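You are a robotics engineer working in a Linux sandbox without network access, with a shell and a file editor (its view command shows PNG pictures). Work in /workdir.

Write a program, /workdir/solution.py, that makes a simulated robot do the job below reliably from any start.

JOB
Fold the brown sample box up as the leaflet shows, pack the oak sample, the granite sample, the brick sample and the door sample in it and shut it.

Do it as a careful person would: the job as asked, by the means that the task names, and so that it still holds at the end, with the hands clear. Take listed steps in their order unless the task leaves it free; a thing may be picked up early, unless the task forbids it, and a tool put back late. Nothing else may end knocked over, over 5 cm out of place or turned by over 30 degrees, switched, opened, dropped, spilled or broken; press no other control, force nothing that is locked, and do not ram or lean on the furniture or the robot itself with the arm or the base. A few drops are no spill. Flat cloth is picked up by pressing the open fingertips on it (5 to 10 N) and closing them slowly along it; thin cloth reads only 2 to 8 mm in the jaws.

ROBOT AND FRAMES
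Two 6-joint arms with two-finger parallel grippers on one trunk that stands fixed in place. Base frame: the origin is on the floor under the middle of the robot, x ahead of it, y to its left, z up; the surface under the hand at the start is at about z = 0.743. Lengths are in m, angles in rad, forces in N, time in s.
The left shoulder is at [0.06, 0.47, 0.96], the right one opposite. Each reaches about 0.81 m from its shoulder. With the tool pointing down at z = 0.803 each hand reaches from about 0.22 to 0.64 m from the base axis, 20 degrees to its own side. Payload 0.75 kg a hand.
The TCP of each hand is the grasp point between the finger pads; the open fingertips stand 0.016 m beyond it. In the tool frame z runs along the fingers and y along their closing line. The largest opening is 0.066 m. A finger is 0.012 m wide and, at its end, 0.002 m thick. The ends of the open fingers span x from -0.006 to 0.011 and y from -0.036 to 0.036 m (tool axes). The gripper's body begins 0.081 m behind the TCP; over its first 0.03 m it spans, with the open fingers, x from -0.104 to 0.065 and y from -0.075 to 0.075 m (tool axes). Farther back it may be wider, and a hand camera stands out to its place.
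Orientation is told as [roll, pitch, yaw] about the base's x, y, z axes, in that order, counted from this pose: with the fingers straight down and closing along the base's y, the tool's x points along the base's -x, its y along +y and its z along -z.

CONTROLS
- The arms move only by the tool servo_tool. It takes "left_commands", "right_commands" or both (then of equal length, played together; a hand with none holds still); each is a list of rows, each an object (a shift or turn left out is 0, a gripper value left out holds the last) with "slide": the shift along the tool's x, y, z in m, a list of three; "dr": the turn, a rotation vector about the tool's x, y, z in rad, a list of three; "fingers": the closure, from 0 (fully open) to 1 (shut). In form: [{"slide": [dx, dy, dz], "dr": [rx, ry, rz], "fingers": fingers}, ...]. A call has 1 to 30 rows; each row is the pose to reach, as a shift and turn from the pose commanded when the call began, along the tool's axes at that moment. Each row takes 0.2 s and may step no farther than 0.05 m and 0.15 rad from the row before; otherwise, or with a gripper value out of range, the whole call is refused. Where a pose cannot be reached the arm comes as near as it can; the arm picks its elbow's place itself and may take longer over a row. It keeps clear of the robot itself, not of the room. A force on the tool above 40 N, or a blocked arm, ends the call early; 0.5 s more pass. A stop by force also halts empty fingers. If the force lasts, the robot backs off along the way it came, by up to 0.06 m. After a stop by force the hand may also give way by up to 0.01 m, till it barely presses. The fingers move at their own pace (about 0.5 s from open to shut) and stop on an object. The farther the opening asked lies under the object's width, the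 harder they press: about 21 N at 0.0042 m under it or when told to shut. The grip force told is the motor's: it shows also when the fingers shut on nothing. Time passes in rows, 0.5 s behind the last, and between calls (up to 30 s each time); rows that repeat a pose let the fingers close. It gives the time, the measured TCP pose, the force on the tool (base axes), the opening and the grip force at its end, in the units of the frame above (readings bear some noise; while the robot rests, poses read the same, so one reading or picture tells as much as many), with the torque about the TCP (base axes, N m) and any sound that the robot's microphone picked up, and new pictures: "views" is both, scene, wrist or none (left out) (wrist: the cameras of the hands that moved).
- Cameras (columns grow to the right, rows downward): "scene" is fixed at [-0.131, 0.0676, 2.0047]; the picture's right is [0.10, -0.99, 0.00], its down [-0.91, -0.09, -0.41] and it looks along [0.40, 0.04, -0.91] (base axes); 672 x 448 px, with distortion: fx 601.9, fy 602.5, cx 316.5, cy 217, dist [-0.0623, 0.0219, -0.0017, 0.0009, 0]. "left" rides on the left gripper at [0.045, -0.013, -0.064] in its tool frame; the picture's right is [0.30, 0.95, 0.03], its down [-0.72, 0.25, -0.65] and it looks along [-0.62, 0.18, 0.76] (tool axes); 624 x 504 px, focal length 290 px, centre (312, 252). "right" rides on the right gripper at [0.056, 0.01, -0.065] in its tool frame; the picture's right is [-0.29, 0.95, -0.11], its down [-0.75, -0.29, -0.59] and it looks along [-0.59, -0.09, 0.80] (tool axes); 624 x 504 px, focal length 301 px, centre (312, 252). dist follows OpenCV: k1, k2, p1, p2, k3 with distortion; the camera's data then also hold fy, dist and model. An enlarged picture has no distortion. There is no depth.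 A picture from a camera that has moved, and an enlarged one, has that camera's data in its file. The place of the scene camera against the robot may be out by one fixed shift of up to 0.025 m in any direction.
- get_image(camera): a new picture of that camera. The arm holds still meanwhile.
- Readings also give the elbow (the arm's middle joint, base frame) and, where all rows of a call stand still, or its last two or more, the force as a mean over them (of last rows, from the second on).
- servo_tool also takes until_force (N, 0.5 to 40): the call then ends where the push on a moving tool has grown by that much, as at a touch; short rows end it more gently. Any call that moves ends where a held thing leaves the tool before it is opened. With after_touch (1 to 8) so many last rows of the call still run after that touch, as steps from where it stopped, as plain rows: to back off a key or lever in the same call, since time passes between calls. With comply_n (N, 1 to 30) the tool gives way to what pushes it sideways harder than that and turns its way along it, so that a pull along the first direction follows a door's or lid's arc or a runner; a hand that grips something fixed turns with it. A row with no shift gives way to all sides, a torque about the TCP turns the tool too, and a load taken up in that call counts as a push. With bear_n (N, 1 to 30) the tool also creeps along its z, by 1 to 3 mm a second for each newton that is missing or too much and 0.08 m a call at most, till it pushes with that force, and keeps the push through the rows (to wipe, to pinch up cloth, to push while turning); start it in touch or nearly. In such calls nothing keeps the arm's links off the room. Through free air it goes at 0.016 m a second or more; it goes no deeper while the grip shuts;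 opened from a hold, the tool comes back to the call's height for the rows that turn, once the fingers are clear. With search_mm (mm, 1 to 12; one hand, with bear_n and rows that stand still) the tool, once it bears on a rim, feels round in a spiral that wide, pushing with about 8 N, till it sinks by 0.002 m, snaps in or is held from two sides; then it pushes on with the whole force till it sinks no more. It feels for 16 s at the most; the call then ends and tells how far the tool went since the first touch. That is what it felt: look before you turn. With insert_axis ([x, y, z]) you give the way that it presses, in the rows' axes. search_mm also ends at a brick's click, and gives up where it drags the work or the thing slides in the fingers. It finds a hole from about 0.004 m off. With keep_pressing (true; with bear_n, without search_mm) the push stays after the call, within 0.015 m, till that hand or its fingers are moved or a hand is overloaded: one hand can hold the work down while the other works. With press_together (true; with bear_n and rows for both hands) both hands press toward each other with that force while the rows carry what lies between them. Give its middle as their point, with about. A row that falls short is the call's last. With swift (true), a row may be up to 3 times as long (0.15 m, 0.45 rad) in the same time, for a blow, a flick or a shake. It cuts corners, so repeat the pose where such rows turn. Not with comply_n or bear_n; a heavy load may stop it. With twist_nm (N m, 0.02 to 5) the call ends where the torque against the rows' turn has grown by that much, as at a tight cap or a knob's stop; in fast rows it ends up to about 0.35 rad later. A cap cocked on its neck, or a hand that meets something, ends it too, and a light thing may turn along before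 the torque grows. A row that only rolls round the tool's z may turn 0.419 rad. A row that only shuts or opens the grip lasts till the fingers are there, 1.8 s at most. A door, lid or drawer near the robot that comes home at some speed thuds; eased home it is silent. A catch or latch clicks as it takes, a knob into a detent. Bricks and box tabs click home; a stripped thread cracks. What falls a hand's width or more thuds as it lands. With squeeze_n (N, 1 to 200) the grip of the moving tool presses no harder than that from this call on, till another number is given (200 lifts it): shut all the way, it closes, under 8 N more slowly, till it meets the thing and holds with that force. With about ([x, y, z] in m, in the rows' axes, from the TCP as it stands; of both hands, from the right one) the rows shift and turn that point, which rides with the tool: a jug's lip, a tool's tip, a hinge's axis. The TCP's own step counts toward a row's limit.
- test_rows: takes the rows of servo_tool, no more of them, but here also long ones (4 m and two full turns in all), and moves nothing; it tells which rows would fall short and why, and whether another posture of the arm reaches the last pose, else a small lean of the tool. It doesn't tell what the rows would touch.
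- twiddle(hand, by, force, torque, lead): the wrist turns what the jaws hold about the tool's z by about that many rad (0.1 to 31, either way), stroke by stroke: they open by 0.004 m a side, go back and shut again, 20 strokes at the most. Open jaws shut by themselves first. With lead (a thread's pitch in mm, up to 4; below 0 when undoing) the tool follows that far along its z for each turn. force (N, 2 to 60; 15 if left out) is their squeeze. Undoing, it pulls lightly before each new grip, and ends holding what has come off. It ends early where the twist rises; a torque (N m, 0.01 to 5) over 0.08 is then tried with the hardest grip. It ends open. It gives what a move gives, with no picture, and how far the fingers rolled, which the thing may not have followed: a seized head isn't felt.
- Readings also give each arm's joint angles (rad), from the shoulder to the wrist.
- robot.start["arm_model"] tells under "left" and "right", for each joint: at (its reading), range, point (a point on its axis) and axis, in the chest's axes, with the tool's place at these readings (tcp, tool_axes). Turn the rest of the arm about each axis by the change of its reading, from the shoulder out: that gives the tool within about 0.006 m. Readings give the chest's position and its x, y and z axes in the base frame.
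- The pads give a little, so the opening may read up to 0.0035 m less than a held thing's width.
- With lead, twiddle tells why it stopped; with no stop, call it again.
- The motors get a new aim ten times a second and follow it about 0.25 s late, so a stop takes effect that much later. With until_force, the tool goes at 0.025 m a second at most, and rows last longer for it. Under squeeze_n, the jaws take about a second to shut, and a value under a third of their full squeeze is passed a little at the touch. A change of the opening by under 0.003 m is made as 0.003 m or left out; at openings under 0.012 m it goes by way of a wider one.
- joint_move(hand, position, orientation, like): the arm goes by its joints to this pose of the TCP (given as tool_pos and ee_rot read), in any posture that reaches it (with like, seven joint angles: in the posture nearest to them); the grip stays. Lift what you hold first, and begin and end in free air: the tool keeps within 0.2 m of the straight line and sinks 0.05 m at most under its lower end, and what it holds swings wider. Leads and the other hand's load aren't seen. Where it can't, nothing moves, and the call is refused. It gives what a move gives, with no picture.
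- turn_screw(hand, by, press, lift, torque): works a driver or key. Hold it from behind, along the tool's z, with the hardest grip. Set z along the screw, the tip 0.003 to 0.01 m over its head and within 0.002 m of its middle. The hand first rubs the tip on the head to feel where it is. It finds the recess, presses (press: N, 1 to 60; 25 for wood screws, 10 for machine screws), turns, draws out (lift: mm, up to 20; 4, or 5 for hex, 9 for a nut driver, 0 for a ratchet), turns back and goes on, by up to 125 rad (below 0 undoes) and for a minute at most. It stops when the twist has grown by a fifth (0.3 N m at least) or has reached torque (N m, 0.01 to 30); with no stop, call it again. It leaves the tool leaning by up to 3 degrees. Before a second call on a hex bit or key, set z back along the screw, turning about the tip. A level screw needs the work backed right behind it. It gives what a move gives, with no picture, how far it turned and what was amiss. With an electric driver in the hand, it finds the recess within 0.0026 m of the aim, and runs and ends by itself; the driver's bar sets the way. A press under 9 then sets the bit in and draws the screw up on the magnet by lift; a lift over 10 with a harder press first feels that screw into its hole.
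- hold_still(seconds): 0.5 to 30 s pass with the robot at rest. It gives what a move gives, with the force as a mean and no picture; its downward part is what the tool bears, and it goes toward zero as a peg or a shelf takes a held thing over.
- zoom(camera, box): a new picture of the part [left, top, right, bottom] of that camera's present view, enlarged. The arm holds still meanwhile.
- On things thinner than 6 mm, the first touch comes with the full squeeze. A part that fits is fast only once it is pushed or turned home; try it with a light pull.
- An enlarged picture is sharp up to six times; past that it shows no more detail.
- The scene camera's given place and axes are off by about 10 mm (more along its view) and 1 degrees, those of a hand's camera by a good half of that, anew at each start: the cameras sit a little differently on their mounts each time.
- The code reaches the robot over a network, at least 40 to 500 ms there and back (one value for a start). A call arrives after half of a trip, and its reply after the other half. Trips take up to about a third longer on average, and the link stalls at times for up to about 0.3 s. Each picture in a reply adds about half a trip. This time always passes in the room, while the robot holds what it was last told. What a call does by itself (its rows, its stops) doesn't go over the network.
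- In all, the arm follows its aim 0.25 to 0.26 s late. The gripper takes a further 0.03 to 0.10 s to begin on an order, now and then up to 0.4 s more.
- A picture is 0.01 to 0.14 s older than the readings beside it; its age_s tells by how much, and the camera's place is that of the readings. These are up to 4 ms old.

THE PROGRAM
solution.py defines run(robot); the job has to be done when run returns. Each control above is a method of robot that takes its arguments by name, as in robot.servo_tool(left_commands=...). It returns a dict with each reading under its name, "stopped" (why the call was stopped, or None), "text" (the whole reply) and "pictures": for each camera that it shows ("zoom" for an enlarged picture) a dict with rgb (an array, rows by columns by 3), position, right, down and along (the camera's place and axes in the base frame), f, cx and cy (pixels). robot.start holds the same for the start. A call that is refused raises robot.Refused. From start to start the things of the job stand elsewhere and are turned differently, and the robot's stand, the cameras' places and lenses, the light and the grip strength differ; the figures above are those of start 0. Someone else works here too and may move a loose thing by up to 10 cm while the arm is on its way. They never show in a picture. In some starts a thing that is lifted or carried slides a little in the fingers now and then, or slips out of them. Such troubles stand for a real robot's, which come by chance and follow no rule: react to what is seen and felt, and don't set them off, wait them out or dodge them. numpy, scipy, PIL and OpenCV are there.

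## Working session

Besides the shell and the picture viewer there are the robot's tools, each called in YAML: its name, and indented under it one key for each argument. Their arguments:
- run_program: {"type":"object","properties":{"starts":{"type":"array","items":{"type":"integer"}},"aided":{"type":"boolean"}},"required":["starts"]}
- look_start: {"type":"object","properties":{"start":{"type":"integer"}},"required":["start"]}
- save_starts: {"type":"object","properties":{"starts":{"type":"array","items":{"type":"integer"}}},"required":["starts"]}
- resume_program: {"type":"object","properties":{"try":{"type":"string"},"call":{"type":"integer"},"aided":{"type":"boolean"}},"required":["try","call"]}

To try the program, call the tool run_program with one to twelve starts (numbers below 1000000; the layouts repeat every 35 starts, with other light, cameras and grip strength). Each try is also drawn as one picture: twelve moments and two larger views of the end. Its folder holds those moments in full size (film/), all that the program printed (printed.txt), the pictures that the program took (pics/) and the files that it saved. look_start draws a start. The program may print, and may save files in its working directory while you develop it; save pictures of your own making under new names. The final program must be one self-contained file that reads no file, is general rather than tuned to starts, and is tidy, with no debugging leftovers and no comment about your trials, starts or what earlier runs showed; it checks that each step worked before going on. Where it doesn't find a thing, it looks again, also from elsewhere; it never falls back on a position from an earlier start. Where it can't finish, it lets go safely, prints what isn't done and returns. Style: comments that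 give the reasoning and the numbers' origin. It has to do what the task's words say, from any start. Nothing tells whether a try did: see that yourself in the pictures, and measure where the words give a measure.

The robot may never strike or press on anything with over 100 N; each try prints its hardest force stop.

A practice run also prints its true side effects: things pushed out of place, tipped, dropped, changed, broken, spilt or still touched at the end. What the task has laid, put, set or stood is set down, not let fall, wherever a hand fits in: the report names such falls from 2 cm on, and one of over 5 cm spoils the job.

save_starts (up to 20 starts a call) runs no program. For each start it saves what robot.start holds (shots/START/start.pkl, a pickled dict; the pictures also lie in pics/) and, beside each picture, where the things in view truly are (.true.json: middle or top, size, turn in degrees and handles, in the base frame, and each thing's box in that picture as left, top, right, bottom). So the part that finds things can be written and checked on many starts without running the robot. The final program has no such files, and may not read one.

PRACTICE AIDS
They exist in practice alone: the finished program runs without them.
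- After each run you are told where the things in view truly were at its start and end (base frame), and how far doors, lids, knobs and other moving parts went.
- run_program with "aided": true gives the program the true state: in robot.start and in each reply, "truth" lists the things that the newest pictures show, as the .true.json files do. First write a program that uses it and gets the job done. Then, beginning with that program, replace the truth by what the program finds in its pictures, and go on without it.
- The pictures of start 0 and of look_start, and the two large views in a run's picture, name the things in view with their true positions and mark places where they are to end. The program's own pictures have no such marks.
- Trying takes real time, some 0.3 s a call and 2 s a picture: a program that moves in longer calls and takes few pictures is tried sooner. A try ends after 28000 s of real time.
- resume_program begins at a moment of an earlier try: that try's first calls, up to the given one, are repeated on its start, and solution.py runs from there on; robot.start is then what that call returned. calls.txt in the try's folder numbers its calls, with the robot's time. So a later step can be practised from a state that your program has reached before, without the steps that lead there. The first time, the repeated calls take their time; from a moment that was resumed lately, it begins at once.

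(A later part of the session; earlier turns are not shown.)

```bash
cd /workdir && cat src/pa_folding.py
```

```text
# ---------------------------------------------------------------------------------------------------------- folding

LEANS = (0, -8, 8, -16, 16, -24, 24)


def joined(stages, count=None):
    """A plan made of a fold's stages, or of the first so many."""
    return lambda box, style: sum(stages(box, style)[:count], [])


def swept(box, name):
    """The box's corners while one of its flaps comes upright."""
    return np.concatenate([box.folded({name: angle}).corners() for angle in (55, 70, 90)])


class Folder(Placer):
    """The ways of folding.  The box weighs next to nothing, so in each the table takes the counter force."""

    def lean_share(self, style):
        """Which fingertip bears the hand: 1 for the outer one alone, -1 for the inner one."""
        axes, force = self.left.at()[:3, :3], self.left.reading("ft_force")
        torque = 1e3 * self.left.reading("torque") - np.cross(TIP_BEYOND_TCP * axes[:, 2], force)
        return torque @ np.cross(style.flip * axes[:, 1], Z) / max(force[2], 12) / (self.left.opening() / 2)

    def hangs(self, name, height):
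        """Whether a flap's outline fits clearly better to a box at this height than to one on the table."""
        view = self.picture(self.left)
        view.seek_card(self.left.card_colour)
        low, high = (measure([view], Box(self.box.values, self.box.z + up), [name], 20, 5) for up in (0, height))
        return high.share > max(low.share + 0.1, 0.8)

    def pry_up(self, name):
        """Start a flap that lies flat.  One fingertip stands behind its crease, the other on the table at its
        edge; they squeeze, and as the hand leans over the crease, friction takes the edge along."""
        arm, width, press = self.left, PANELS[name].width, 22
        wide = min(WIDEST, width + 14)
        tilt = -np.degrees(CARD / wide) - 1

        def way(box, style, tilt, opening, grip=None, press=press):
            foot = (width + 4.5 - wide - max(tilt, 0) / 15, CARD / 2 + opening * sin(max(-5 - tilt, 0)))
            return Way(across(box.crease(name), style, foot, 90 + tilt, -opening / 2), grip, press)

        def plan(box, style):
            ways = [way(box, style, t, wide) for t in (tilt, 15, 30, 45)]
            return [Way(raised(ways[0].pose, 25), wide, box=swept(box, name))] + ways

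        style = self.approach(plan, LEANS[:5])
        at = partial(way, self.box, style)
        arm.squeeze = 15
        arm.move(raised(at(tilt, wide).pose, 10), pace=6)
        arm.settle()
        arm.bear([at(tilt, wide, press=3)], -99, 10, pace=4)
        # The outer fingertip lands first.  Lean back till the inner one bears most: then both are down.  It must
        # bear 25 N, or its friction (0.6) cannot hold the squeeze.
        for _ in range(10):
            arm.bear([at(tilt, wide)], 26, 28, pace=4, planted=True)
            share = self.lean_share(style)
            if share > -0.35:
                tilt += 0.8 + 0.6 * min(share, 1)
            elif arm.reading("ft_force")[2] > 23:
                break
        arm.bear([at(tilt, wide - d, width - 3) for d in (1, 3, 4.5, 4.5, 4.5)], 26, 28, per_call=5, planted=True)
        held = arm.opening()
        self.expect({name: 18})
        for tilt in np.r_[tilt + np.arange(1.5, 12, 2), np.linspace(tilt + 15, 44, 7)]:
            arm.bear([at(tilt, held)], *((25, 27) if tilt < 15 else (21, 23)), planted=True)
            if arm.opening() < width - 2:  # A fingertip has slipped.
                break
        if arm.reading("grasp_force") > 4:
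            self.let_creep()
        # The flap is eased back before it is let go, or it would kick the box away.
        arm.follow(sweep(lambda tilt, press: at(tilt, held, None, press), [(tilt, press - 3), (tilt / 2, 6)], 6),
                   planted=True)
        arm.follow([Way(raised(arm.aim(), 3), WIDEST)] * 3 + [Way(raised(arm.aim(), 40))] * 2, pace=8)
        if self.hangs(name, 40):  # The crease has nipped the inner fingertip.  Rocking onto the outer one frees it.
            arm.follow(sweep(at, [(tilt / 2, WIDEST, WIDEST, 0), (10, 27, 27, 4), (-18, 27, 27, 12)]), pace=8)
            arm.rise(30, pace=8)

    def bend(self, name, top):
        """Pull a started flap upright between the closing fingers, and bend it over to the angle top."""
        arm, width = self.left, PANELS[name].width

        def stages(box, style):
            crease, start = box.crease(name), min(box[name], 90)
            depth = min(16, width * sin(start) - 3)
            radius = width - depth

            def wedge(angle, spare):
                # The outer finger lies against the flap's edge, the inner one's tip on its face.  Friction keeps
                # the edge from sliding, so the hand has to rise with it.
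                opening = CARD + depth / np.tan(np.radians(angle))
                tip = polar(width, angle, CARD / 2) - (0, depth)
                return Way(across(crease, style, tip, 90, min(opening, WIDEST - spare) / 2), spare and opening + spare)

            def over(angle, direction, opening, grip, press):
                return Way(across(crease, style, polar(radius, angle, CARD / 2), direction, opening / 2), grip, press)

            # Leaning past 147 degrees, the hand would touch the table.  To go farther it opens and stands up
            # again, and its upper fingertip alone presses the flap down.
            spare, rest = 12 if start < 60 else 28, KEEPS * top + 4
            firm = (top, top, CARD, 0, 4) if top <= 147 else (141, 141, CARD, 0, 4)
            onward = [[firm, (rest, rest, CARD, 0, 0)]] if top <= 147 else [
                [firm, (145, 120, 20, 20, 7), (150, 100, 26, 26, 8), (top, 92, 26, 26, 8)],
                [(top, 92, 26, 26, 8), (140, 100, 26, 26, 5), (120, 110, 20, 20, 2), (rest, rest, 20, 20, 0)]]
            return ([Way(raised(wedge(start, spare).pose, 25), wedge(start, spare).width, box=swept(box, name))],
                    sweep(wedge, [(start, spare)] + [(start, 0)] * 2, 3) + sweep(wedge, [(start, 0), (90, 0)], 20),
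                    sweep(over, [(90, 90, CARD, 0, 0), firm]), *(sweep(over, keys) for keys in onward))

        style = self.approach(joined(stages), LEANS)
        _, upright, *onward, back = stages(self.box, style)
        arm.settle()
        self.expect({name: KEEPS * top})
        arm.squeeze = 22  # Squeezed harder, the flap would be driven into the table like a strut.
        arm.follow(upright, pace=6)
        self.pinch(thickest=8)
        # A side's ears will catch on the flat walls beside them, and stay bent back by some 9 degrees.
        self.box = self.box.folded({ear: -9 for ear in CREASES if PANELS[ear].parent == name})
        for ways in onward:
            arm.follow(ways)
            self.let_creep()
        arm.follow(back)
        arm.let_go(34, 35)

    def turn_ear(self, name, top):
        """Take an ear from above and turn it in.  The right hand rests on the box, which would turn along."""
        def stages(box, style):
            crease, start = box.crease(name), box[name]
            up = np.sign(crease[2, 1])

            def way(angle, above=0, grip=0):
                return Way(crease @ turn(Y, -angle) @ hand_pose((33, up * (11 + above), 0), -up * Y, style.flip * Z),
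                           grip, 2 * (grip == 0))

            return ([way(start, 30, 28), way(start, 0, 28)],
                    sweep(way, [[start], [top]], 28), sweep(way, [[top], [KEEPS * top + 3]], 10))

        arm, style = self.left, self.approach(joined(stages), steadied=True)
        down, round_, back = stages(self.box, style)
        arm.follow(down, pace=8)
        arm.settle(2)
        self.pinch()
        self.expect({name: KEEPS * top})
        arm.follow(round_)
        self.let_creep()
        arm.follow(back)
        arm.let_go(30, 35)
        self.stop_steadying()

    def tip_forward(self):
        """Crease the front wall by tipping the box over on it.  The grip on the near side is only a pivot: the
        hand drags it forward over the crease and presses down beyond it.  The hand cannot lean aside here; where
        its reach is short, the box is tipped less far by the style's lean."""
        def stages(box, style):
            crease, side, corners = box.crease("front wall"), box.crease("near side"), box.corners()
            along = (inv(crease) @ side)[1, 3]

            def way(tilt, direction, drag, press, lift=0):
                motion = crease @ shift((drag, 0, lift)) @ turn(Y, tilt)
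                back = crease[:3, :3] @ (cos(direction), 0, sin(direction))
                return Way(hand_pose(moved(motion, (-16, along, 41)) - 13 * back, -back, style.flip * crease[:3, 1]),
                           0, press, moved(motion @ inv(crease), corners))

            # At the end the hand's body just clears the side's edge.
            tilt, direction = 92 - style.lean, 46 + style.lean
            ways = sweep(way, [(0, 108, 0, 0), (20, 73, 15, 3), (45, 53, 30, 16), (24 + tilt / 2, direction, 35, 16),
                               (tilt, direction, 35, 8)])
            hold = turn(side[:3, 1], 90 - box["near side"], side[:3, 3]) @ ways[0].pose
            past_platform = np.concatenate([low.box for low in ways[3:5]])
            # The grip creeps up the side by as much as 8 mm, so the hand ends that much higher.  Leaning back past
            # 128 degrees, its body would strike the back ear.
            return ([Way(hold @ shift(-45 * Z), 28, box=past_platform), Way(hold)], ways,
                    sweep(way, [(tilt, direction, 35, 8, 0), (50, 88, 35, 0, 0), (4, 128, 35, 0, 8)]))

        arm, style = self.left, self.approach(joined(stages), (0, 16))
        down, over, back = stages(self.box, style)
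        arm.follow(down, pace=8)
        arm.settle()
        self.pinch()
        self.box.values[:2] = moved(self.box.pose, -35 * Y)[:2]
        self.expect({"front wall": KEEPS * (90 - style.lean)})
        arm.bear(over, -99, 22, per_call=4)
        self.let_creep()
        arm.bear(back, -99, 26, per_call=8)
        arm.fingers(28)
        arm.rise(60, pace=12)

    def roll_front(self):
        """Stand the front wall against the ears, roll the inner wall over them and click its tabs home."""
        def stages(box, style):
            crease, wall = box.crease("front wall"), box["front wall"]
            inner = wall + box["wall top"] + box["inner wall"]

            def way(finger, wall, inner, reach, direction, opening, drag=-4, press=0):
                # One fingertip (1: the outer, -1: the inner) lies on the inner wall, this reach from its crease.
                tip = polar(55, wall) + polar(7, min(inner, 168)) + polar(reach, inner, CARD / 2) - (drag, 0)
                return Way(across(crease, style, tip, direction, finger * opening / 2),
                           opening * (opening > CARD), press)

            def pinching(height, direction, opening, grip, press):
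                return Way(across(crease, style, (0, height), direction, opening / 2), grip, press)

            upright, curled = max(inner, 100), (92, 162, 12, 162, CARD, -10, 8)
            return ([way(1, wall, inner, reach, inner, CARD, 0)._replace(width=30) for reach in (70, 12)],
                    # Curl it over in the grip, till it slopes so little that a fingertip does not slide on it.  Only
                    # then is the wall's foot pressed down, or it would stick before it is under the wall's top.
                    sweep(partial(way, 1), [(wall, inner, 12, inner, CARD, 0, 0),
                                            *((92, a, 12, a, CARD, -22, 0) for a in (upright, 162)), curled], 10),
                    # The outer finger presses it level while the inner one slips out from under it.  It presses
                    # close to the two creases, so that the first bends too: else the tabs would stay too high.
                    sweep(partial(way, 1, 92), [curled[1:6], (178, 11, 152, 32, -4), (184, 11, 115, 60, -4),
                                                (184, 11, 62, 60, -4), (184, 11, 62, 13, -4), (184, 11, 88, 13, -4)]),
                    # The inner finger takes over, the outer one steps down behind the wall, and both close.  The
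                    # card has by then slid out under the fingertip by some 10 mm.
                    sweep(partial(way, -1, 92), [(182, 34, 90, 13, -14), (186, 34, 118, 13, -14),
                                                 (186, 34, 110, 66, -14), (187, 34, 72, 66, -14)]),
                    sweep(partial(way, -1, 92), [(187, 34, 72, 66, -14, 5), (192, 29, 75, 42, -5, 5),
                                                 (215, 31, 88, 37, 0, 6), (230, 35, 90, 32, 0, 6)])
                    + sweep(pinching, [(31, 90, 32, 32, 5), (18, 96, 27, 27, 2)], 6),
                    sweep(pinching, [(18, 96, 27, 27, 2), (15, 98, 20, 0, 2), (15, 90, 10, 0, 4)], 6),
                    # Leaning in and pressing, the inner fingertip drags the tabs down into their slots.
                    sweep(pinching, [(15, 90, 10, 0, 4), (13, 98, 10, 0, 6), (5, 98, 10, 0, 6), (5, 99, 10, 0, 6),
                                     (13, 90, 10, 0, 2)], 4),
                    sweep(pinching, [(13, 90, 18, 18, 0)] * 2 + [(19, 90, 18, 18, 0)] + [(19, 90, 10, 0, 0)] * 2, 3))

        arm, style = self.left, self.approach(joined(stages), LEANS)
        reach, curl, level, change, lower, close, seat, new_grip = stages(self.box, style)
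        arm.follow(reach, pace=8)
        arm.settle()
        self.pinch()
        self.expect(*({"front wall": a, "wall top": b, "inner wall": c}
                      for a, b, c in ((90, 80, 100), (45, 25, 35), (48, 40, 5), (52, 45, 55))))
        arm.follow(curl)
        arm.keep_height(level, 10)
        arm.keep_height(change, 9)
        arm.bear(lower, -99, 28, per_call=6)
        self.let_creep()
        arm.bear(close, -99, 28, per_call=6)
        self.pinch(5, 14)
        for way in seat + (new_grip + seat) * 3:
            if arm.clicks < 2:
                arm.bear([way], -99, 24)
        arm.let_go(44, 70)

    def swing_tray(self, *angles):
        """Take the tray by its front wall and swing it about the back wall's crease to each of these angles."""
        def stages(box, style):
            def way(angle, press):
                tilted = box.folded({"bottom": angle})
                return Way(across(tilted.crease("front wall"), style, (-3.5, 25), 90), 0, press, tilted.corners())

            keys = [(angle, 3 * (angle > 60)) for angle in (box["bottom"], *angles)]
            hold = way(*keys[0]).pose
            return [Way(hold @ shift(-50 * Z), 50), Way(hold)], *(sweep(way, ends, 12) for ends in zip(keys, keys[1:]))

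        arm, style = self.left, self.approach(joined(stages), LEANS)
        down, *creasing, last = stages(self.box, style)
        arm.follow(down, pace=8)
        self.pinch(6, 12)
        self.expect({"bottom": angles[-1], "back wall": 0 if angles[-1] else 35})
        for ways in creasing:
            arm.follow(ways)
            self.let_creep()
        arm.follow(last)
        arm.let_go(44, 60)

    def close_lid(self):
        """Swing the lid over with the fingers astride the tuck's fold, squeeze the tuck under so that it passes
        inside the front wall, and press the lid home.  The right hand keeps the box from sliding meanwhile."""
        def stages(box, style):
            crease, wall = box.crease("back wall"), box["back wall"] - 3

            def way(wall, lid, direction, opening, depth, press):
                # The outer fingertip lies on the lid at this depth behind the fold, aside from the right hand.
                tip = polar(55.1, wall) + polar(153.5, lid, CARD / 2) - polar(depth, max(direction, lid))
                return Way(across(crease, style, tip, direction, opening / 2, -48 * style.flip), opening, press,
                           box.folded({"back wall": wall, "lid": lid - wall}).corners())

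            def squeezed(lid, tuck):
                return 88, lid, lid + tuck / 2 - 88, 66 * cos(tuck / 2), 31, 0

            lid = wall + box["lid"]
            first = (wall, lid, np.interp(lid, (32, 70, 96, 120, 150), (75, 105, 125, 125, 86)), 66, 20, 0)
            keys = [(70, 70, 105, 66, 20, 0), (94, 94, 125, 66, 20, 1), (94, 120, 125, 66, 20, 2),
                    (91, 138, 110, 66, 16, 0), (91, 150, 86, 66, 16, 1), (89, 150, 91, 59, 31, 1),
                    squeezed(152, 85), squeezed(154, 110), squeezed(166, 110)]
            ways = sweep(way, [first] + [key for key in keys if key[1] > min(lid, 149)], 10)
            return ([Way(ways[0].pose @ shift(-75 * Z), WIDEST), ways[0]], ways,
                    sweep(way, [keys[-1], (88, 166, 133, 27, 31, 0), keys[-1]], 5),
                    sweep(way, [keys[-1], (88, 168, 115, 46, 31, 2)]),
                    sweep(way, [(88, 168, 115, 46, 31, 2), (88, 174, 100, 55, 31, 5), (90, 181, 100, 60, 31, 12)]))

        def landed():  # The tuck's edge should by then be 10 mm below the top of the wall.
            return (arm.at() - arm.aim())[2, 3] > 5

        arm, style = self.left, self.approach(joined(stages, 4), LEANS, steadied=True)
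        reach, swing, tighter, ease, home = stages(self.box, style)
        arm.follow(reach, pace=10)
        self.expect(*({"back wall": a, "lid": b, "tuck": c}
                      for a, b, c in ((89, 92, 88), (85, 80, 88), (65, 60, 68), (50, 50, 66), (42, 25, 64))))
        arm.bear(swing, -99, 22, per_call=10)
        if landed():
            arm.follow(tighter)
        if landed():
            raise Setback("the tuck has landed on the front wall")
        arm.follow(ease)
        self.stop_steadying()
        arm.bear(home, -99, 22, per_call=6)
        self.let_creep()
        arm.rise(60, pace=8)
```

```bash
cd /workdir && cat src/pc_job.py src/pb_packing.py
```

```text
# ---------------------------------------------------------------------------------------------------------- the job

WORKPLACE = np.array([400, 200])  # The middle of where the left hand folds best.


class Job(Folder, Packer):
    """The steps of the job.  Each looks at what it has done, and may be begun anew after a setback."""

    just_bent = None  # The flap that the last move was meant to bend.

    def clear_workplace(self):
        self.clear(lambda points: norm(points[..., :2] - WORKPLACE, axis=-1), 120, 175)

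    def fold_flap(self, name, enough, aim, farthest):
        """Pry a flap up till a fingertip fits well under its edge, or higher if it has slid away, and bend it."""
        self.focus, top = PANELS[name].crease[:3, 3] * (0.75, 0.85, 1) - 28 * X, aim / KEEPS
        for _ in range(9):
            if self.box[name] >= enough:
                return
            if self.box[name] < (27 if self.just_bent == name else 18):
                self.just_bent = None
                self.pry_up(name)
            else:
                self.just_bent = name
                self.bend(name, top)
                top += 4
                if top > farthest:  # More bending gains little now, and the measure is good to a degree only.
                    top, enough = farthest, enough - 1
            self.look()
        raise Setback(f"the {name} does not stay folded")

    def fold_ear(self, name, enough, aim):
        self.focus, top = PANELS[name].crease[:3, 3] * (0.5, 0.9, 0) + 25 * Z, aim / KEEPS
        for _ in range(4):
            if self.box[name] >= enough:
                return
            self.turn_ear(name, top)
            top += 5
            self.look()
        raise Setback(f"the {name} does not stay folded")

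    def raise_front(self):
        self.focus = (0, -80, 30)
        if self.box["front wall"] < 30:
            self.tip_forward()
            self.look()
        if self.box["front wall"] < 30:
            raise Setback("the front wall has not come up")

    def lock_front(self):
        self.focus = (0, -80, 30)
        if not self.front_locked:
            self.roll_front()
            self.look()
        if not self.front_locked:
            raise Setback("the inner wall's tabs have not clicked home")

    def crease_back(self):
        self.focus = (0, 80, 40)
        if self.box["bottom"] < 20:
            self.swing_tray(94, 38)
            self.look()
        if self.box["bottom"] < 20:
            raise Setback("the back wall has not been creased")

    def set_tray_down(self):
        self.focus = (0, 80, 40)
        if self.box["bottom"] > 10:
            self.swing_tray(0)
            self.look()
        if self.box["back wall"] < 15:
            raise Setback("the tray does not stand on the table")

    def place_tray(self):
        self.slots = slots_for(([sample.values[3] for sample in self.room.samples] + [Sample.USUAL[0]] * 4)[:4])
        self.bring_tray()

    def pack(self, count):
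        """Go on till this many samples are in the tray, always with the one nearest to the left arm."""
        for _ in range(12):
            if len(self.packed) >= count:
                return
            if len(self.packed) + len(self.room.samples) < SAMPLES:
                self.find_samples()
            if not self.room.samples:
                raise Setback("a sample was not found")
            self.room.samples.sort(key=lambda sample: norm(sample.values[:2] - SHOULDER["left"][:2]))
            self.room.samples += filter(None, [self.handle(self.room.samples.pop(0))])
        raise Setback("a sample could not be brought to the tray")

    def is_shut(self):
        """A lid that is home dips 2 degrees below the walls."""
        views = self.look()
        if self.box["back wall"] + self.box["lid"] > 150:
            self.box = self.box.folded({"back wall": 89, "lid": 91 - lid_rise(views, self.box)})
        return self.box["back wall"] + self.box["lid"] >= 180

    def shut(self):
        self.focus = 40 * Z
        if not self.is_shut():
            self.close_lid()
            if not self.is_shut():
                raise Setback("the lid does not stay shut")

    def let_go(self):
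        """Free both hands.  A sample that is still held is laid back where it was taken."""
        carried, self.carried = self.carried, None
        if carried and carried[0].opening() > 12:
            with suppress(Setback):
                self.carry(*carried)
        for arm in (self.right, self.left, self.right):  # Either hand may be in the other's way at first.
            if arm.aim()[2, 3] < TABLE_ABOUT + 200:
                with suppress(Setback):
                    arm.let_go(min(arm.opening() + 30, WIDEST), 45)

    def withdraw(self):
        self.park(self.right)
        self.park(self.left)

    def attempt(self, name, step):
        """Do a step.  After a setback, let go, look how things stand and begin it anew.  A fit to a picture that
        shows nothing of use ends in a ValueError, which counts as a setback too."""
        for tries in range(6):
            try:
                if tries:
                    self.let_go()
                if tries and step != self.survey:
                    self.park(self.right)
                    self.look()
                return step()
            except (Setback, ValueError, self.robot.Refused) as setback:
                reason = setback
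                print(f"Setback while trying to {name}: {reason}.")
        raise GiveUp(reason)

    def steps(self):
        """The steps in the leaflet's order.  The angles are those at which a crease is folded enough for the next
        step, at which it is meant to rest and, for flaps, to which it can be bent at most."""
        sides = ("far", "near")
        yield "find the box", self.survey
        yield "find the samples", self.clear_workplace
        for name in (f"{side} side" for side in sides):
            yield f"fold the {name}", partial(self.fold_flap, name, 85, 88, 147)
        for name in (f"{side} front ear" for side in sides):
            yield f"fold the {name}", partial(self.fold_ear, name, 77, 85)
        yield "raise the front wall", self.raise_front
        yield "lock the inner wall", self.lock_front
        for name in (f"{side} back ear" for side in sides):
            yield f"fold the {name}", partial(self.fold_ear, name, 81, 89)
        yield "fold the back wall", self.crease_back
        for name in (f"{side} wing" for side in sides):
            yield f"fold the {name}", partial(self.fold_flap, name, 90, 95, 174)
        yield "fold the tuck", partial(self.fold_flap, "tuck", 58, 65, 115)
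        yield "set the tray down", self.set_tray_down
        yield "put the tray within reach", self.place_tray
        for count in range(1, SAMPLES + 1):
            yield f"pack sample {count} of {SAMPLES}", partial(self.pack, count)
        yield "shut the lid", self.shut
        yield "take the hands away", self.withdraw


def run(robot):
    job = Job(robot)
    to_do = dict(job.steps())
    try:
        for name, step in job.steps():
            job.attempt(name, step)
            del to_do[name]
        print("The box is folded, packed and shut.")
    except GiveUp as reason:
        with suppress(robot.Refused):
            job.let_go()
        print(f"Gave up, because {reason}.  Not done: {', '.join(to_do)}.")
# ---------------------------------------------------------------------------------------------------------- packing

Slot = namedtuple("Slot", "length x row")
HANDOVER = np.array([380, 0, TABLE_ABOUT])  # The middle of where both hands reach.


def slots_for(lengths):
    """Places in the tray for two rows of two samples, 7 mm end to end.  The longest shares a row with the
    shortest, which keeps all from the side walls, where the lid's wings come down."""
    a, b, c, d = sorted(lengths)
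    return [Slot(a, d / 2 + 3.5, 1), Slot(d, -a / 2 - 3.5, 1), Slot(b, c / 2 + 3.5, -1), Slot(c, -b / 2 - 3.5, -1)]


def in_slot(slot, width):
    """A sample's pose in the box's frame.  The rows lie 14 mm apart, for a finger."""
    return shift((slot.x, 1.5 + (width / 2 + 7) * slot.row, CARD))


class Packer(Placer):
    """Bringing the samples within the left hand's reach and laying them in the tray."""

    def over_slots(self, box):
        """For each way round that the hand can be, its poses in and above the free slots."""
        slots = box.pose @ [in_slot(slot, 50) for slot in self.slots]
        return np.concatenate([raised(slots, 100), slots]) @ UPRIGHT[:, None]

    def bring_tray(self):
        """Slide the tray to where the left hand reaches its free slots, clear of the loose samples."""
        self.focus = (-25, 0, 20)  # The pictures show less on the near side of the focus than beyond it.
        self.approach(lambda box, style: [Way(T, WIDEST) for T in self.over_slots(box)[int(style.flip < 0)]],
                      left_of=max([110] + [sample.values[1] + 90 for sample in self.room.samples]))

    def part_from_tray(self, sample):
        """Bring the tray within reach and clear of a sample.  Where the sample leaves no room for that, move the
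        sample to the right first.  Return it if its place is then known."""
        self.room.samples.append(sample)
        try:
            self.bring_tray()
        except NoRoom:
            self.room.samples.remove(sample)
            return self.lay_elsewhere(sample, lambda poses: 70 - poses[:, 1, 3]) or self.draw(sample, HANDOVER)
        return self.room.samples.clear()  # With the tray out of the way, the sample is to be measured anew.

    def lay_in_tray(self, sample, hold):
        """Lay a sample in the slot for its length.  Return it as it is then seen to lie, or else as it was felt."""
        arm, slot = self.left, min(self.slots, key=lambda slot: abs(slot.length - sample.values[3]))
        self.take(arm, sample, hold)
        self.underway, place = sample, self.box.pose @ in_slot(slot, arm.opening() + 1.5)
        self.carry(arm, place @ UPRIGHT[self.room.leeway(arm, with_run_up(place @ UPRIGHT)).argmax()])
        if (arm.at() - arm.aim())[2, 3] > 8:
            raise Setback("a sample does not go down into the tray")
        self.release(arm)
        felt = Sample(np.r_[place[:2, 3], self.box.values[2], sample.values[3:]], place[2, 3])
        return self.look_in_tray() or felt

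    def count_as_packed(self, sample):
        """Count a sample as packed if it lies in a free slot, and move the slot beside it along."""
        for slot in self.slots:
            off = inv(self.box.pose @ in_slot(slot, sample.values[4])) @ sample.pose
            if norm(off[:2, 3]) < 11 and abs(off[0, 1]) < sin(12):
                self.slots = [other._replace(x=other.x + off[0, 3] * (other.row == slot.row))
                              for other in self.slots if other is not slot]
                self.packed.append(moved(inv(self.box.pose), sample.corners()))
                self.underway = None
                return True
        return False

    def hemmed_in(self, sample):
        """Whether the tray's walls or the packed samples leave no room for a finger beside a sample."""
        aside = sample.values[4] / 2 + 7
        tips = moved(inv(self.box.pose) @ sample.pose, grid((-7, 7), (-aside, aside), [7]))
        blocked = [((tips > corners.min(0)) & (tips < corners.max(0))).all(1) for corners in self.packed]
        return self.in_tray(sample) and (np.any(blocked) or np.any(abs(tips[:, :2]) > (84, 66)))

    def handle(self, sample):
        """Take a sample one stage on: into the tray if the left hand can take it upright, else to where it can.
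        Return the sample if it is still loose and its place is known."""
        def upright(poses):
            return self.room_for(self.left, poses[..., None, :, :] @ UPRIGHT, self.in_tray(sample))

        if self.count_as_packed(sample):
            return None
        out_of_reach = self.room.leeway(self.left, self.over_slots(self.box)).max() < -8
        if not self.in_tray(sample) and (out_of_reach or self.from_box(sample.pose[:3, 3]) < 40):
            return self.part_from_tray(sample)
        if sample.values[5] > sample.values[4]:  # Drawn across by its top, a sample on its edge tips back.
            return self.draw(sample, max(moved(sample.pose, [45 * Y, -45 * Y]), key=self.free_round))
        if upright(sample.pose).max() > -3 and not self.hemmed_in(sample):
            return self.lay_in_tray(sample, UPRIGHT[upright(sample.pose).argmax()])
        if self.in_tray(sample):
            return self.draw(sample, np.mean([self.box.pose @ in_slot(slot, 45) for slot in self.slots], 0)[:3, 3])
        return self.lay_elsewhere(sample, lambda poses: upright(poses).max(1) - 5) or self.draw(sample, HANDOVER)
```

```bash
cd /workdir && cat src/p7_bench.py src/p9_placing.py; cat tmp/stub.py; cat tmp/stubroll.py
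```

```text
# ---------------------------------------------------------------------------------------------------------- looking

TABLE_ABOUT = 743.0
# Standpoints for calibration: the point of the blank to look at, the camera's offset from it and the hand's roll.
# They begin high, while the arm's error is unknown, and spread over the tilts and rolls that folding needs.
LEFT_STANDPOINTS = [((0, 60), (-90, 0, 330), 0), ((0, 0), (20, -60, 290), -40), ((0, 200), (-40, 90, 280), 40),
                    ((0, 260), (-20, -110, 200), 85), ((-70, 230), (70, 0, 190), 10), ((90, 200), (-140, 0, 170), -10),
                    ((100, 0), (20, 0, 190), 0), ((-100, 0), (-50, -30, 200), 25), ((0, -130), (0, 110, 200), -70),
                    ((0, -120), (-30, -110, 200), -110), ((60, -60), (-130, 0, 210), -170),
                    ((0, 180), (0, 20, 230), -150)]
RIGHT_STANDPOINTS = [((0, -110), (-50, -140, 330), 70), ((0, -130), (-120, -200, 260), 30),
                     ((0, -130), (60, -200, 260), 110), ((0, -140), (0, -60, 240), 150),
                     ((0, -140), (-40, -100, 220), 0), ((0, -140), (0, -260, 220), 80),
                     ((0, -120), (30, -120, 300), 50)]


class Bench:
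    """The robot at the table: what it knows of the things there, and how it looks and gets ready for a step."""

    def __init__(self, robot):
        self.robot = robot
        self.left, self.right = Arm(robot, "left"), Arm(robot, "right")
        self.box = self.room = None
        self.focus, self.outcomes = np.zeros(3), [{}]

    @property
    def front_locked(self):
        return self.left.clicks > 0

    def travel(self, arm, T, width=None, holding=False):
        tops = [self.box.folded(outcome).corners()[:, 2].max() for outcome in self.outcomes]
        top = max(tops) if arm is self.left else self.box.z + 56
        arm.travel(T, max(top + 35, self.box.z + 70), width, holding)

    def park(self, arm):
        T = hand_pose([280, 440 if arm is self.left else -330, 970])
        if norm((arm.aim() - T)[:3, 3]) > 20:
            self.travel(arm, T, WIDEST)
            arm.command_known = False  # The commanded pose of an idle arm wanders by up to 10 mm in time.

    def picture(self, arm):
        return hand_view(arm, self.robot.get_image(camera=arm.side)["pictures"][arm.side])

    def scene(self, *earlier):
        """A view of the scene camera.  The arms are black, so with earlier pictures they can be taken out."""
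        picture = self.robot.get_image(camera="scene")["pictures"]["scene"]
        view = View(picture, camera_pose(picture))
        for other in earlier:
            view.rgb = np.where((other.rgb.sum(-1) > 1.15 * view.rgb.sum(-1))[..., None], other.rgb, view.rgb)
        view.hide_platform()
        return view

    def view_from(self, arm, target, offset, roll=0.0):
        """Look at the target just past the fingertips, from as near to target + offset as there is room for."""
        sight, options = unit(22 * X - arm.mount[:3, 3] * (1, 0.5, 1)), []
        for change in grid(range(-120, 121, 30), range(-240, 121, 30), (0, 40, 80), (-30, 0, 30)):
            eye = target + offset + change[:3]
            R = (hand_pose(eye, target - eye, np.r_[polar(1, 90 + roll + change[3]), 0])[:3, :3]
                 @ hand_pose(eye, sight)[:3, :3].T)
            options.append((norm(change), pose(R, eye - R @ arm.mount[:3, 3])))
        change, poses = map(np.array, zip(*options))
        leeway = self.room.leeway(arm, poses[:, None])
        if leeway.max() < 15:
            raise Setback("there is no room to look from")
        self.travel(arm, poses[np.where(leeway < 15, np.inf, change).argmin()], WIDEST)
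        return self.picture(arm)

    def find_blank(self):
        """Find the flat blank with the scene camera, anywhere within the left arm's reach."""
        views = [self.scene()]
        for arm, y in ((self.right, -330), (self.left, 440), (self.left, 200), (self.left, 650)):
            arm.travel(hand_pose([280, y, 1000]), 1000, WIDEST)
            if arm is self.right:
                continue
            views.append(self.scene(*views))
            blank = Box(np.r_[380, 260, 0, np.zeros(len(CREASES))], TABLE_ABOUT)
            views[-1].seek_card(views[-1].colours_round(blank)[0])
            blank = search(views[-1:], search(views[-1:], blank, 240, 60, 14, 4), 20, 6, 5, 1.5)
            fit = refine(views[-1:], blank, np.r_[20, 20, 5, blank.values[3:]], (8, 0.012))
            if fit.points > 120:
                return blank, views[-1]
        raise Setback("the flat box was not found")

    def sight_blank(self, arm, standpoints, sightings):
        """Calibrate an arm on the flat blank, from standpoints given as (point of the blank, offset, roll)."""
        enough = len(sightings) + 2 * len(standpoints) // 3
        for point, offset, roll in standpoints:
            try:
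                view = self.view_from(arm, moved(self.box.pose, (*point, 0)), offset, roll)
                sighting = sighting_of(self.box, arm, view)
            except Setback:
                continue
            if sighting:
                sightings.append(sighting)
                self.box = calibrate(list(dict.fromkeys(s.arm for s in sightings)), sightings, [], self.box)
        if len(sightings) < enough:
            raise Setback(f"the flat box has been moved, or the {arm.side} hand's camera does not make it out")

    def touch_blank(self, point):
        """The left arm's joint readings with its shut fingers resting on the blank, near this point of it."""
        arm, points = self.left, grid(range(-70, 71, 20), range(-60, 261, 20), [CARD])
        poses = np.array([hand_pose(at) for at in moved(self.box.pose, points)])
        tight = np.maximum(20 - self.room.leeway(arm, poses[:, None]), 0)
        T = poses[(norm(points[:, :2] - point, axis=1) + 20 * tight).argmin()]
        self.travel(arm, raised(T, 40), 0)
        arm.move(raised(T, 10), pace=12)
        for depth in range(0, 13, 3):
            arm.move(raised(T, -depth), press=3, pace=5)
            if arm.reading("ft_force")[2] > 6:  # Friction alone reads as up to 4 N.
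                return posture(arm.side, arm.read())
        raise Setback("the box was not felt where it was seen")

    def survey(self):
        """Find the blank, calibrate both arms and the scene camera on it, and find the leaflet."""
        self.box, scene = self.find_blank()
        self.room, sightings = Room(self.box), []
        self.left.error, self.right.error = np.zeros((2, len(Arm.ERROR_SIZE)))
        self.sight_blank(self.left, LEFT_STANDPOINTS[:-2], sightings)
        scene = self.scene(scene)
        self.park(self.left)
        self.sight_blank(self.right, RIGHT_STANDPOINTS, sightings)
        self.park(self.right)
        self.sight_blank(self.left, LEFT_STANDPOINTS[-2:], sightings)  # These show that it has lain still.
        self.park(self.left)
        scene.seek_card(scene.colours_round(self.box)[0])
        seen = search([scene], search([scene], self.box, 80, 6, 8, 2), 10, 3, 4, 1)
        fit = refine([scene], seen, np.r_[20, 20, 5, seen.values[3:]], (8, 0.012))
        scene.eye = self.box.pose @ inv(fit.thing.pose) @ fit.eyes[0]
        for sighting in sightings:
            sighting.view.eye = sighting.arm.camera(sighting.q)
        for arm in (self.left, self.right):
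            colours = [sighting.view.colours_round(self.box) for sighting in sightings if sighting.arm is arm]
            arm.card_colour, arm.table_colour = np.median(colours, 0)
        self.room = Room(self.box)
        leaflet, agreement = find_leaflet([sighting.view for sighting in sightings] + [scene], self.box.z)
        if agreement > 1:  # As much as one perfect picture.
            self.room.leaflet = leaflet
            self.room.bears(leaflet.corners())
        touches = [self.touch_blank(point) for point in ((60, -40), (0, 40), (40, 220))]
        self.box = calibrate([self.left, self.right], sightings, touches, self.box)
        self.room.z = self.box.z

    def expect(self, *outcomes):
        """Note at which angles a move may leave some creases, the likeliest first.  The next look decides."""
        self.outcomes = [*outcomes, {name: self.box[name] for name in outcomes[0]}]
        self.box = self.box.folded(outcomes[0])

    def look(self):
        """Measure the box from two sides of the point in focus.  It may have been moved by 10 cm; if it is not
        made out within that, it is looked for farther afield, from higher up."""
        target, views = moved(self.box.pose, self.focus), []
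        for offsets, reach, swing, enough in ((((-100, -60, 260), (40, 70, 260)), 130, 30, 0.78),
                                              (((-60, 100, 400), (-60, -100, 400)), 260, 90, 0.66)):
            for offset in sorted(offsets, key=lambda offset: norm(target + offset - self.left.aim()[:3, 3])):
                views.append(self.view_from(self.left, target, offset, self.box.values[2]))
                views[-1].seek_card(self.left.card_colour)
            fits = []
            for outcome in self.outcomes:
                if all(fit.share < 0.88 for fit in fits):  # The right shape has some 0.85 to 0.99 of its outline.
                    fits.append(measure(views, self.box.folded(outcome), list(outcome), reach, swing))
            fit = max(fits, key=lambda fit: fit.points * fit.share ** 3)
            if fit.points > 60 and fit.share > enough:
                self.box, self.outcomes = fit.thing, [{}]
                return views
        raise Setback("the box does not look as it should")
# ----------------------------------------------------------------------------------------- getting ready for a step

ON_BOTTOM = [hand_pose((x, 20, CARD)) for x in (60, 0, -60)]


class Placer(Carrier):
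    """Putting the box where there is room for a step, and keeping it there."""

    def hover(self, way):
        """Go to the first point of a step, and make sure that the box is still where it was."""
        self.travel(self.left, way.pose, WIDEST)
        view, before = self.picture(self.left), self.box.values[:3].copy()
        view.seek_card(self.left.card_colour)
        if in_place(view, self.box) < 0.5:
            self.look()
            if norm((self.box.values[:3] - before) * (1, 1, 3)) > 5:
                raise Setback("the box has been moved")
            self.travel(self.left, way.pose)
        self.left.squeeze = 200
        self.left.fingers(way.width)

    def let_creep(self):
        self.left.reply = self.robot.hold_still(seconds=CREEP_TIME)

    def pinch(self, thinnest=0.8, thickest=5.0):
        """Shut the fingers on the card.  A crease that is too stiff for them softens while it is held."""
        self.left.squeeze = 200
        self.left.fingers(0)
        before = thickest + 15
        while thickest < self.left.opening() < before - 0.3:
            before = self.left.opening()
            self.let_creep()
        if not thinnest < self.left.opening() < thickest:
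            raise Setback("the fingers have not got hold of the card")

    def handles(self):
        """Hand poses, in the box's frame, that hold it by a standing wall and can be reached where it is.  The
        locked front wall is stiff enough for a hand that leans to reach farther."""
        if self.front_locked:
            walls = [("front wall", -3.5, lean) for lean in (0, -12, 12, -24, 24)]
        else:
            walls = [(side, 0, 0) for side in ("near side", "far side") if self.box[side] > 70]
        holds = [across(self.box.crease(wall), Style(lean, flip), (middle, 33), 89)
                 for (wall, middle, lean), flip in product(walls, (1, -1))]
        leeways = [self.room.leeway(self.left, hold[None]) for hold in holds]
        least = min(max(leeways), -5) if self.front_locked else -5
        return [inv(self.box.pose) @ hold for hold, leeway in zip(holds, leeways) if leeway >= least]

    def slide_to(self, place):
        """Slide the box over the table: by a wall, or else under the fingertips, which cannot turn it."""
        arm, ends = self.left, lying([self.box.values[:3], place], self.box.z)
        start, goal = ends @ max(self.handles() or ON_BOTTOM,
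                                 key=lambda hold: min(self.room.leeway(arm, ends @ hold), 30) - slant(hold))
        if self.handles():
            self.hover(Way(start @ shift(-40 * Z), 46))
            arm.move(start, pace=10)
            self.pinch(thickest=12)
            arm.follow([Way(goal)] * 2, pace=14)
        else:
            # The card creeps behind the fingertips by about an eighth of the way.
            goal = shift((goal - start)[:3, 3] / 8) @ goal
            self.hover(Way(raised(start, 40), WIDEST))
            arm.bear([Way(start, None, 6)] + [Way(start, None, 12)] * 2, 11, 17, per_call=1, pace=6)
            arm.bear([Way(T, None, 12) for T in straight(start, goal, 10, 5)], 11, 17, per_call=4)
        self.box.values[:3] = place
        arm.let_go(max(arm.opening(), 36), 45)

    def rests(self):
        """Poses, in the box's frame, in which the right hand can rest on its front end, leaning away from it.  On
        the standing front wall that is at a corner, where the tuck does not come down."""
        spots, leans = ((grid((-90, 90), [-74], [59]), (45, 60)) if self.front_locked else
                        (grid((-55, 0, 55), [-186], [CARD + 2]), (30, 44)))
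        return np.array([hand_pose(spot, (*polar(sin(lean), toward), -cos(lean)), (*polar(flip, toward + 90), 0))
                         for spot, lean, toward, flip in product(spots, leans, (70, 90, 110), (1, -1))])

    def best_rest(self, rests, poses):
        """The rest that leaves the most leeway while the left hand goes through the poses, and that leeway.  The
        right hand comes and goes at the first and the last of them.  The robot keeps its arms 15 mm apart."""
        def gaps(right, left):
            distances = cdist(balls(self.right, right).reshape(-1, 3), balls(self.left, left).reshape(-1, 3))
            return distances.reshape(len(right), -1).min(1) - 2 * BALL - 15

        leeway = self.room.leeway(self.right, np.stack([raised(rests, 15) @ shift(-90 * Z), rests], 1))
        rests, leeway = (values[leeway >= min(leeway.max(), -7)] for values in (rests, leeway))
        coming = raised(rests, 15) @ shift(-60 * Z)
        leeway = np.minimum.reduce([leeway, gaps(rests, poses), gaps(coming, poses[[0, -1]])])
        return rests[leeway.argmax()], leeway.max()

    def steady(self, ways):
        arm, (rest, _) = self.right, self.best_rest(self.box.pose @ self.rests(), np.array([way.pose for way in ways]))
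        self.travel(arm, raised(rest, 15) @ shift(-90 * Z), 8 if self.front_locked else 20)
        arm.move(raised(rest, 15))
        arm.settle(2)
        arm.move(rest, press=4, pace=5)
        arm.bear([Way(rest, None, 10)] * 3, 9, 14, per_call=1)

    def stop_steadying(self):
        above = raised(self.right.aim(), 8)
        self.right.follow([Way(above), Way(above @ shift(-90 * Z))], pace=12)
        self.park(self.right)

    def choose(self, plan, leans, steadied, left_of, may_slide=True):
        """The best place of the box and the best style for a step, and their leeway."""
        def other_leeway(box, poses):
            leeways = [moved(box, PANELS["bottom"].pieces[0])[:, 1].min() - left_of]
            if not np.allclose(box, self.box.pose):
                leeways.append(self.room.leeway(self.left, (box @ (handles or ON_BOTTOM))[:, None]).max())
            if steadied:
                leeways.append(self.best_rest(box @ rests, poses)[1])
            return min(leeways)

        handles, rests = self.handles(), self.rests()
        best_of = partial(self.room.choose, self.left, self.box, plan, leans, other_leeway)
        if not may_slide:
            return best_of(np.empty((0, 3)))
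        yaws, turns = (range(-48, 49, 8), range(-6, 7, 2)) if handles else (self.box.values[2:3], [0])
        best = best_of(grid(range(290, 531, 15), range(100, 521, 20), yaws))
        return best if best.leeway > -2 else best_of(best.place + grid(range(-24, 25, 4), range(-40, 41, 8), turns))

    def make_room(self, plan, choose, leeway):
        """Lay aside the samples that keep a step from having clearly more than this leeway."""
        samples, self.room.samples = self.room.samples, []
        bare, self.room.samples = choose(), samples
        if bare.leeway > leeway + 3:
            box = self.box.changed(np.r_[bare.place, self.box.values[3:]])
            ways = plan(box, bare.style)
            points = np.concatenate([self.box.corners(), box.corners()]
                                    + [moved(way.pose, HAND_OUTLINE) for way in ways]
                                    + [way.box for way in ways if way.box is not None])
            needed = hull_of(points[points[:, 2] < box.z + 35])
            self.clear(lambda at: -depth_in(needed, at), 40, 50)

    def approach(self, plan, leans=(0,), steadied=False, left_of=-np.inf):
        """Put the box where there is room for the ways plan(box, style), go to the first and return the style."""
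        choose = partial(self.choose, plan, leans, steadied, left_of)
        for slides_left in (3, 2, 1, 0):
            place, style, leeway = choose(slides_left > 0)
            if leeway < -5 and slides_left == 3 and not self.slots:
                self.make_room(plan, choose, leeway)
                place, style, leeway = choose()
            if leeway < -15:  # The margins are used up.
                break
            if norm((place - self.box.values[:3]) * (1, 1, 3)) <= max(0, leeway - 4 * slides_left) / 2:
                self.hover(plan(self.box, style)[0])
                if steadied:
                    self.steady(plan(self.box, style))
                return style
            self.slide_to(place)
            self.look()
        raise NoRoom("there is no room for this step")
import sys; sys.path.insert(0,'/workdir/dev')
import sol, harness
run=harness.main(sol)
import sys; sys.path.insert(0,'/workdir/dev')
import sol, harness
main=harness.main(sol,until=8)
harness.spy(sol); harness.EVERY=3
def run(robot):
    mode=int(abs(robot.start['left_tool_pos'][0])*1e4+.5)%3; done=[]
    bear=sol.Arm.bear
    def b(a,ways,*x,**k):
        if sys._getframe(1).f_code.co_name=='roll_front':
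            done.append(1)
            if len(done)==mode: raise sol.Setback('forced %d'%mode)
        return bear(a,ways,*x,**k)
    sol.Arm.bear=b
    main(robot)
```

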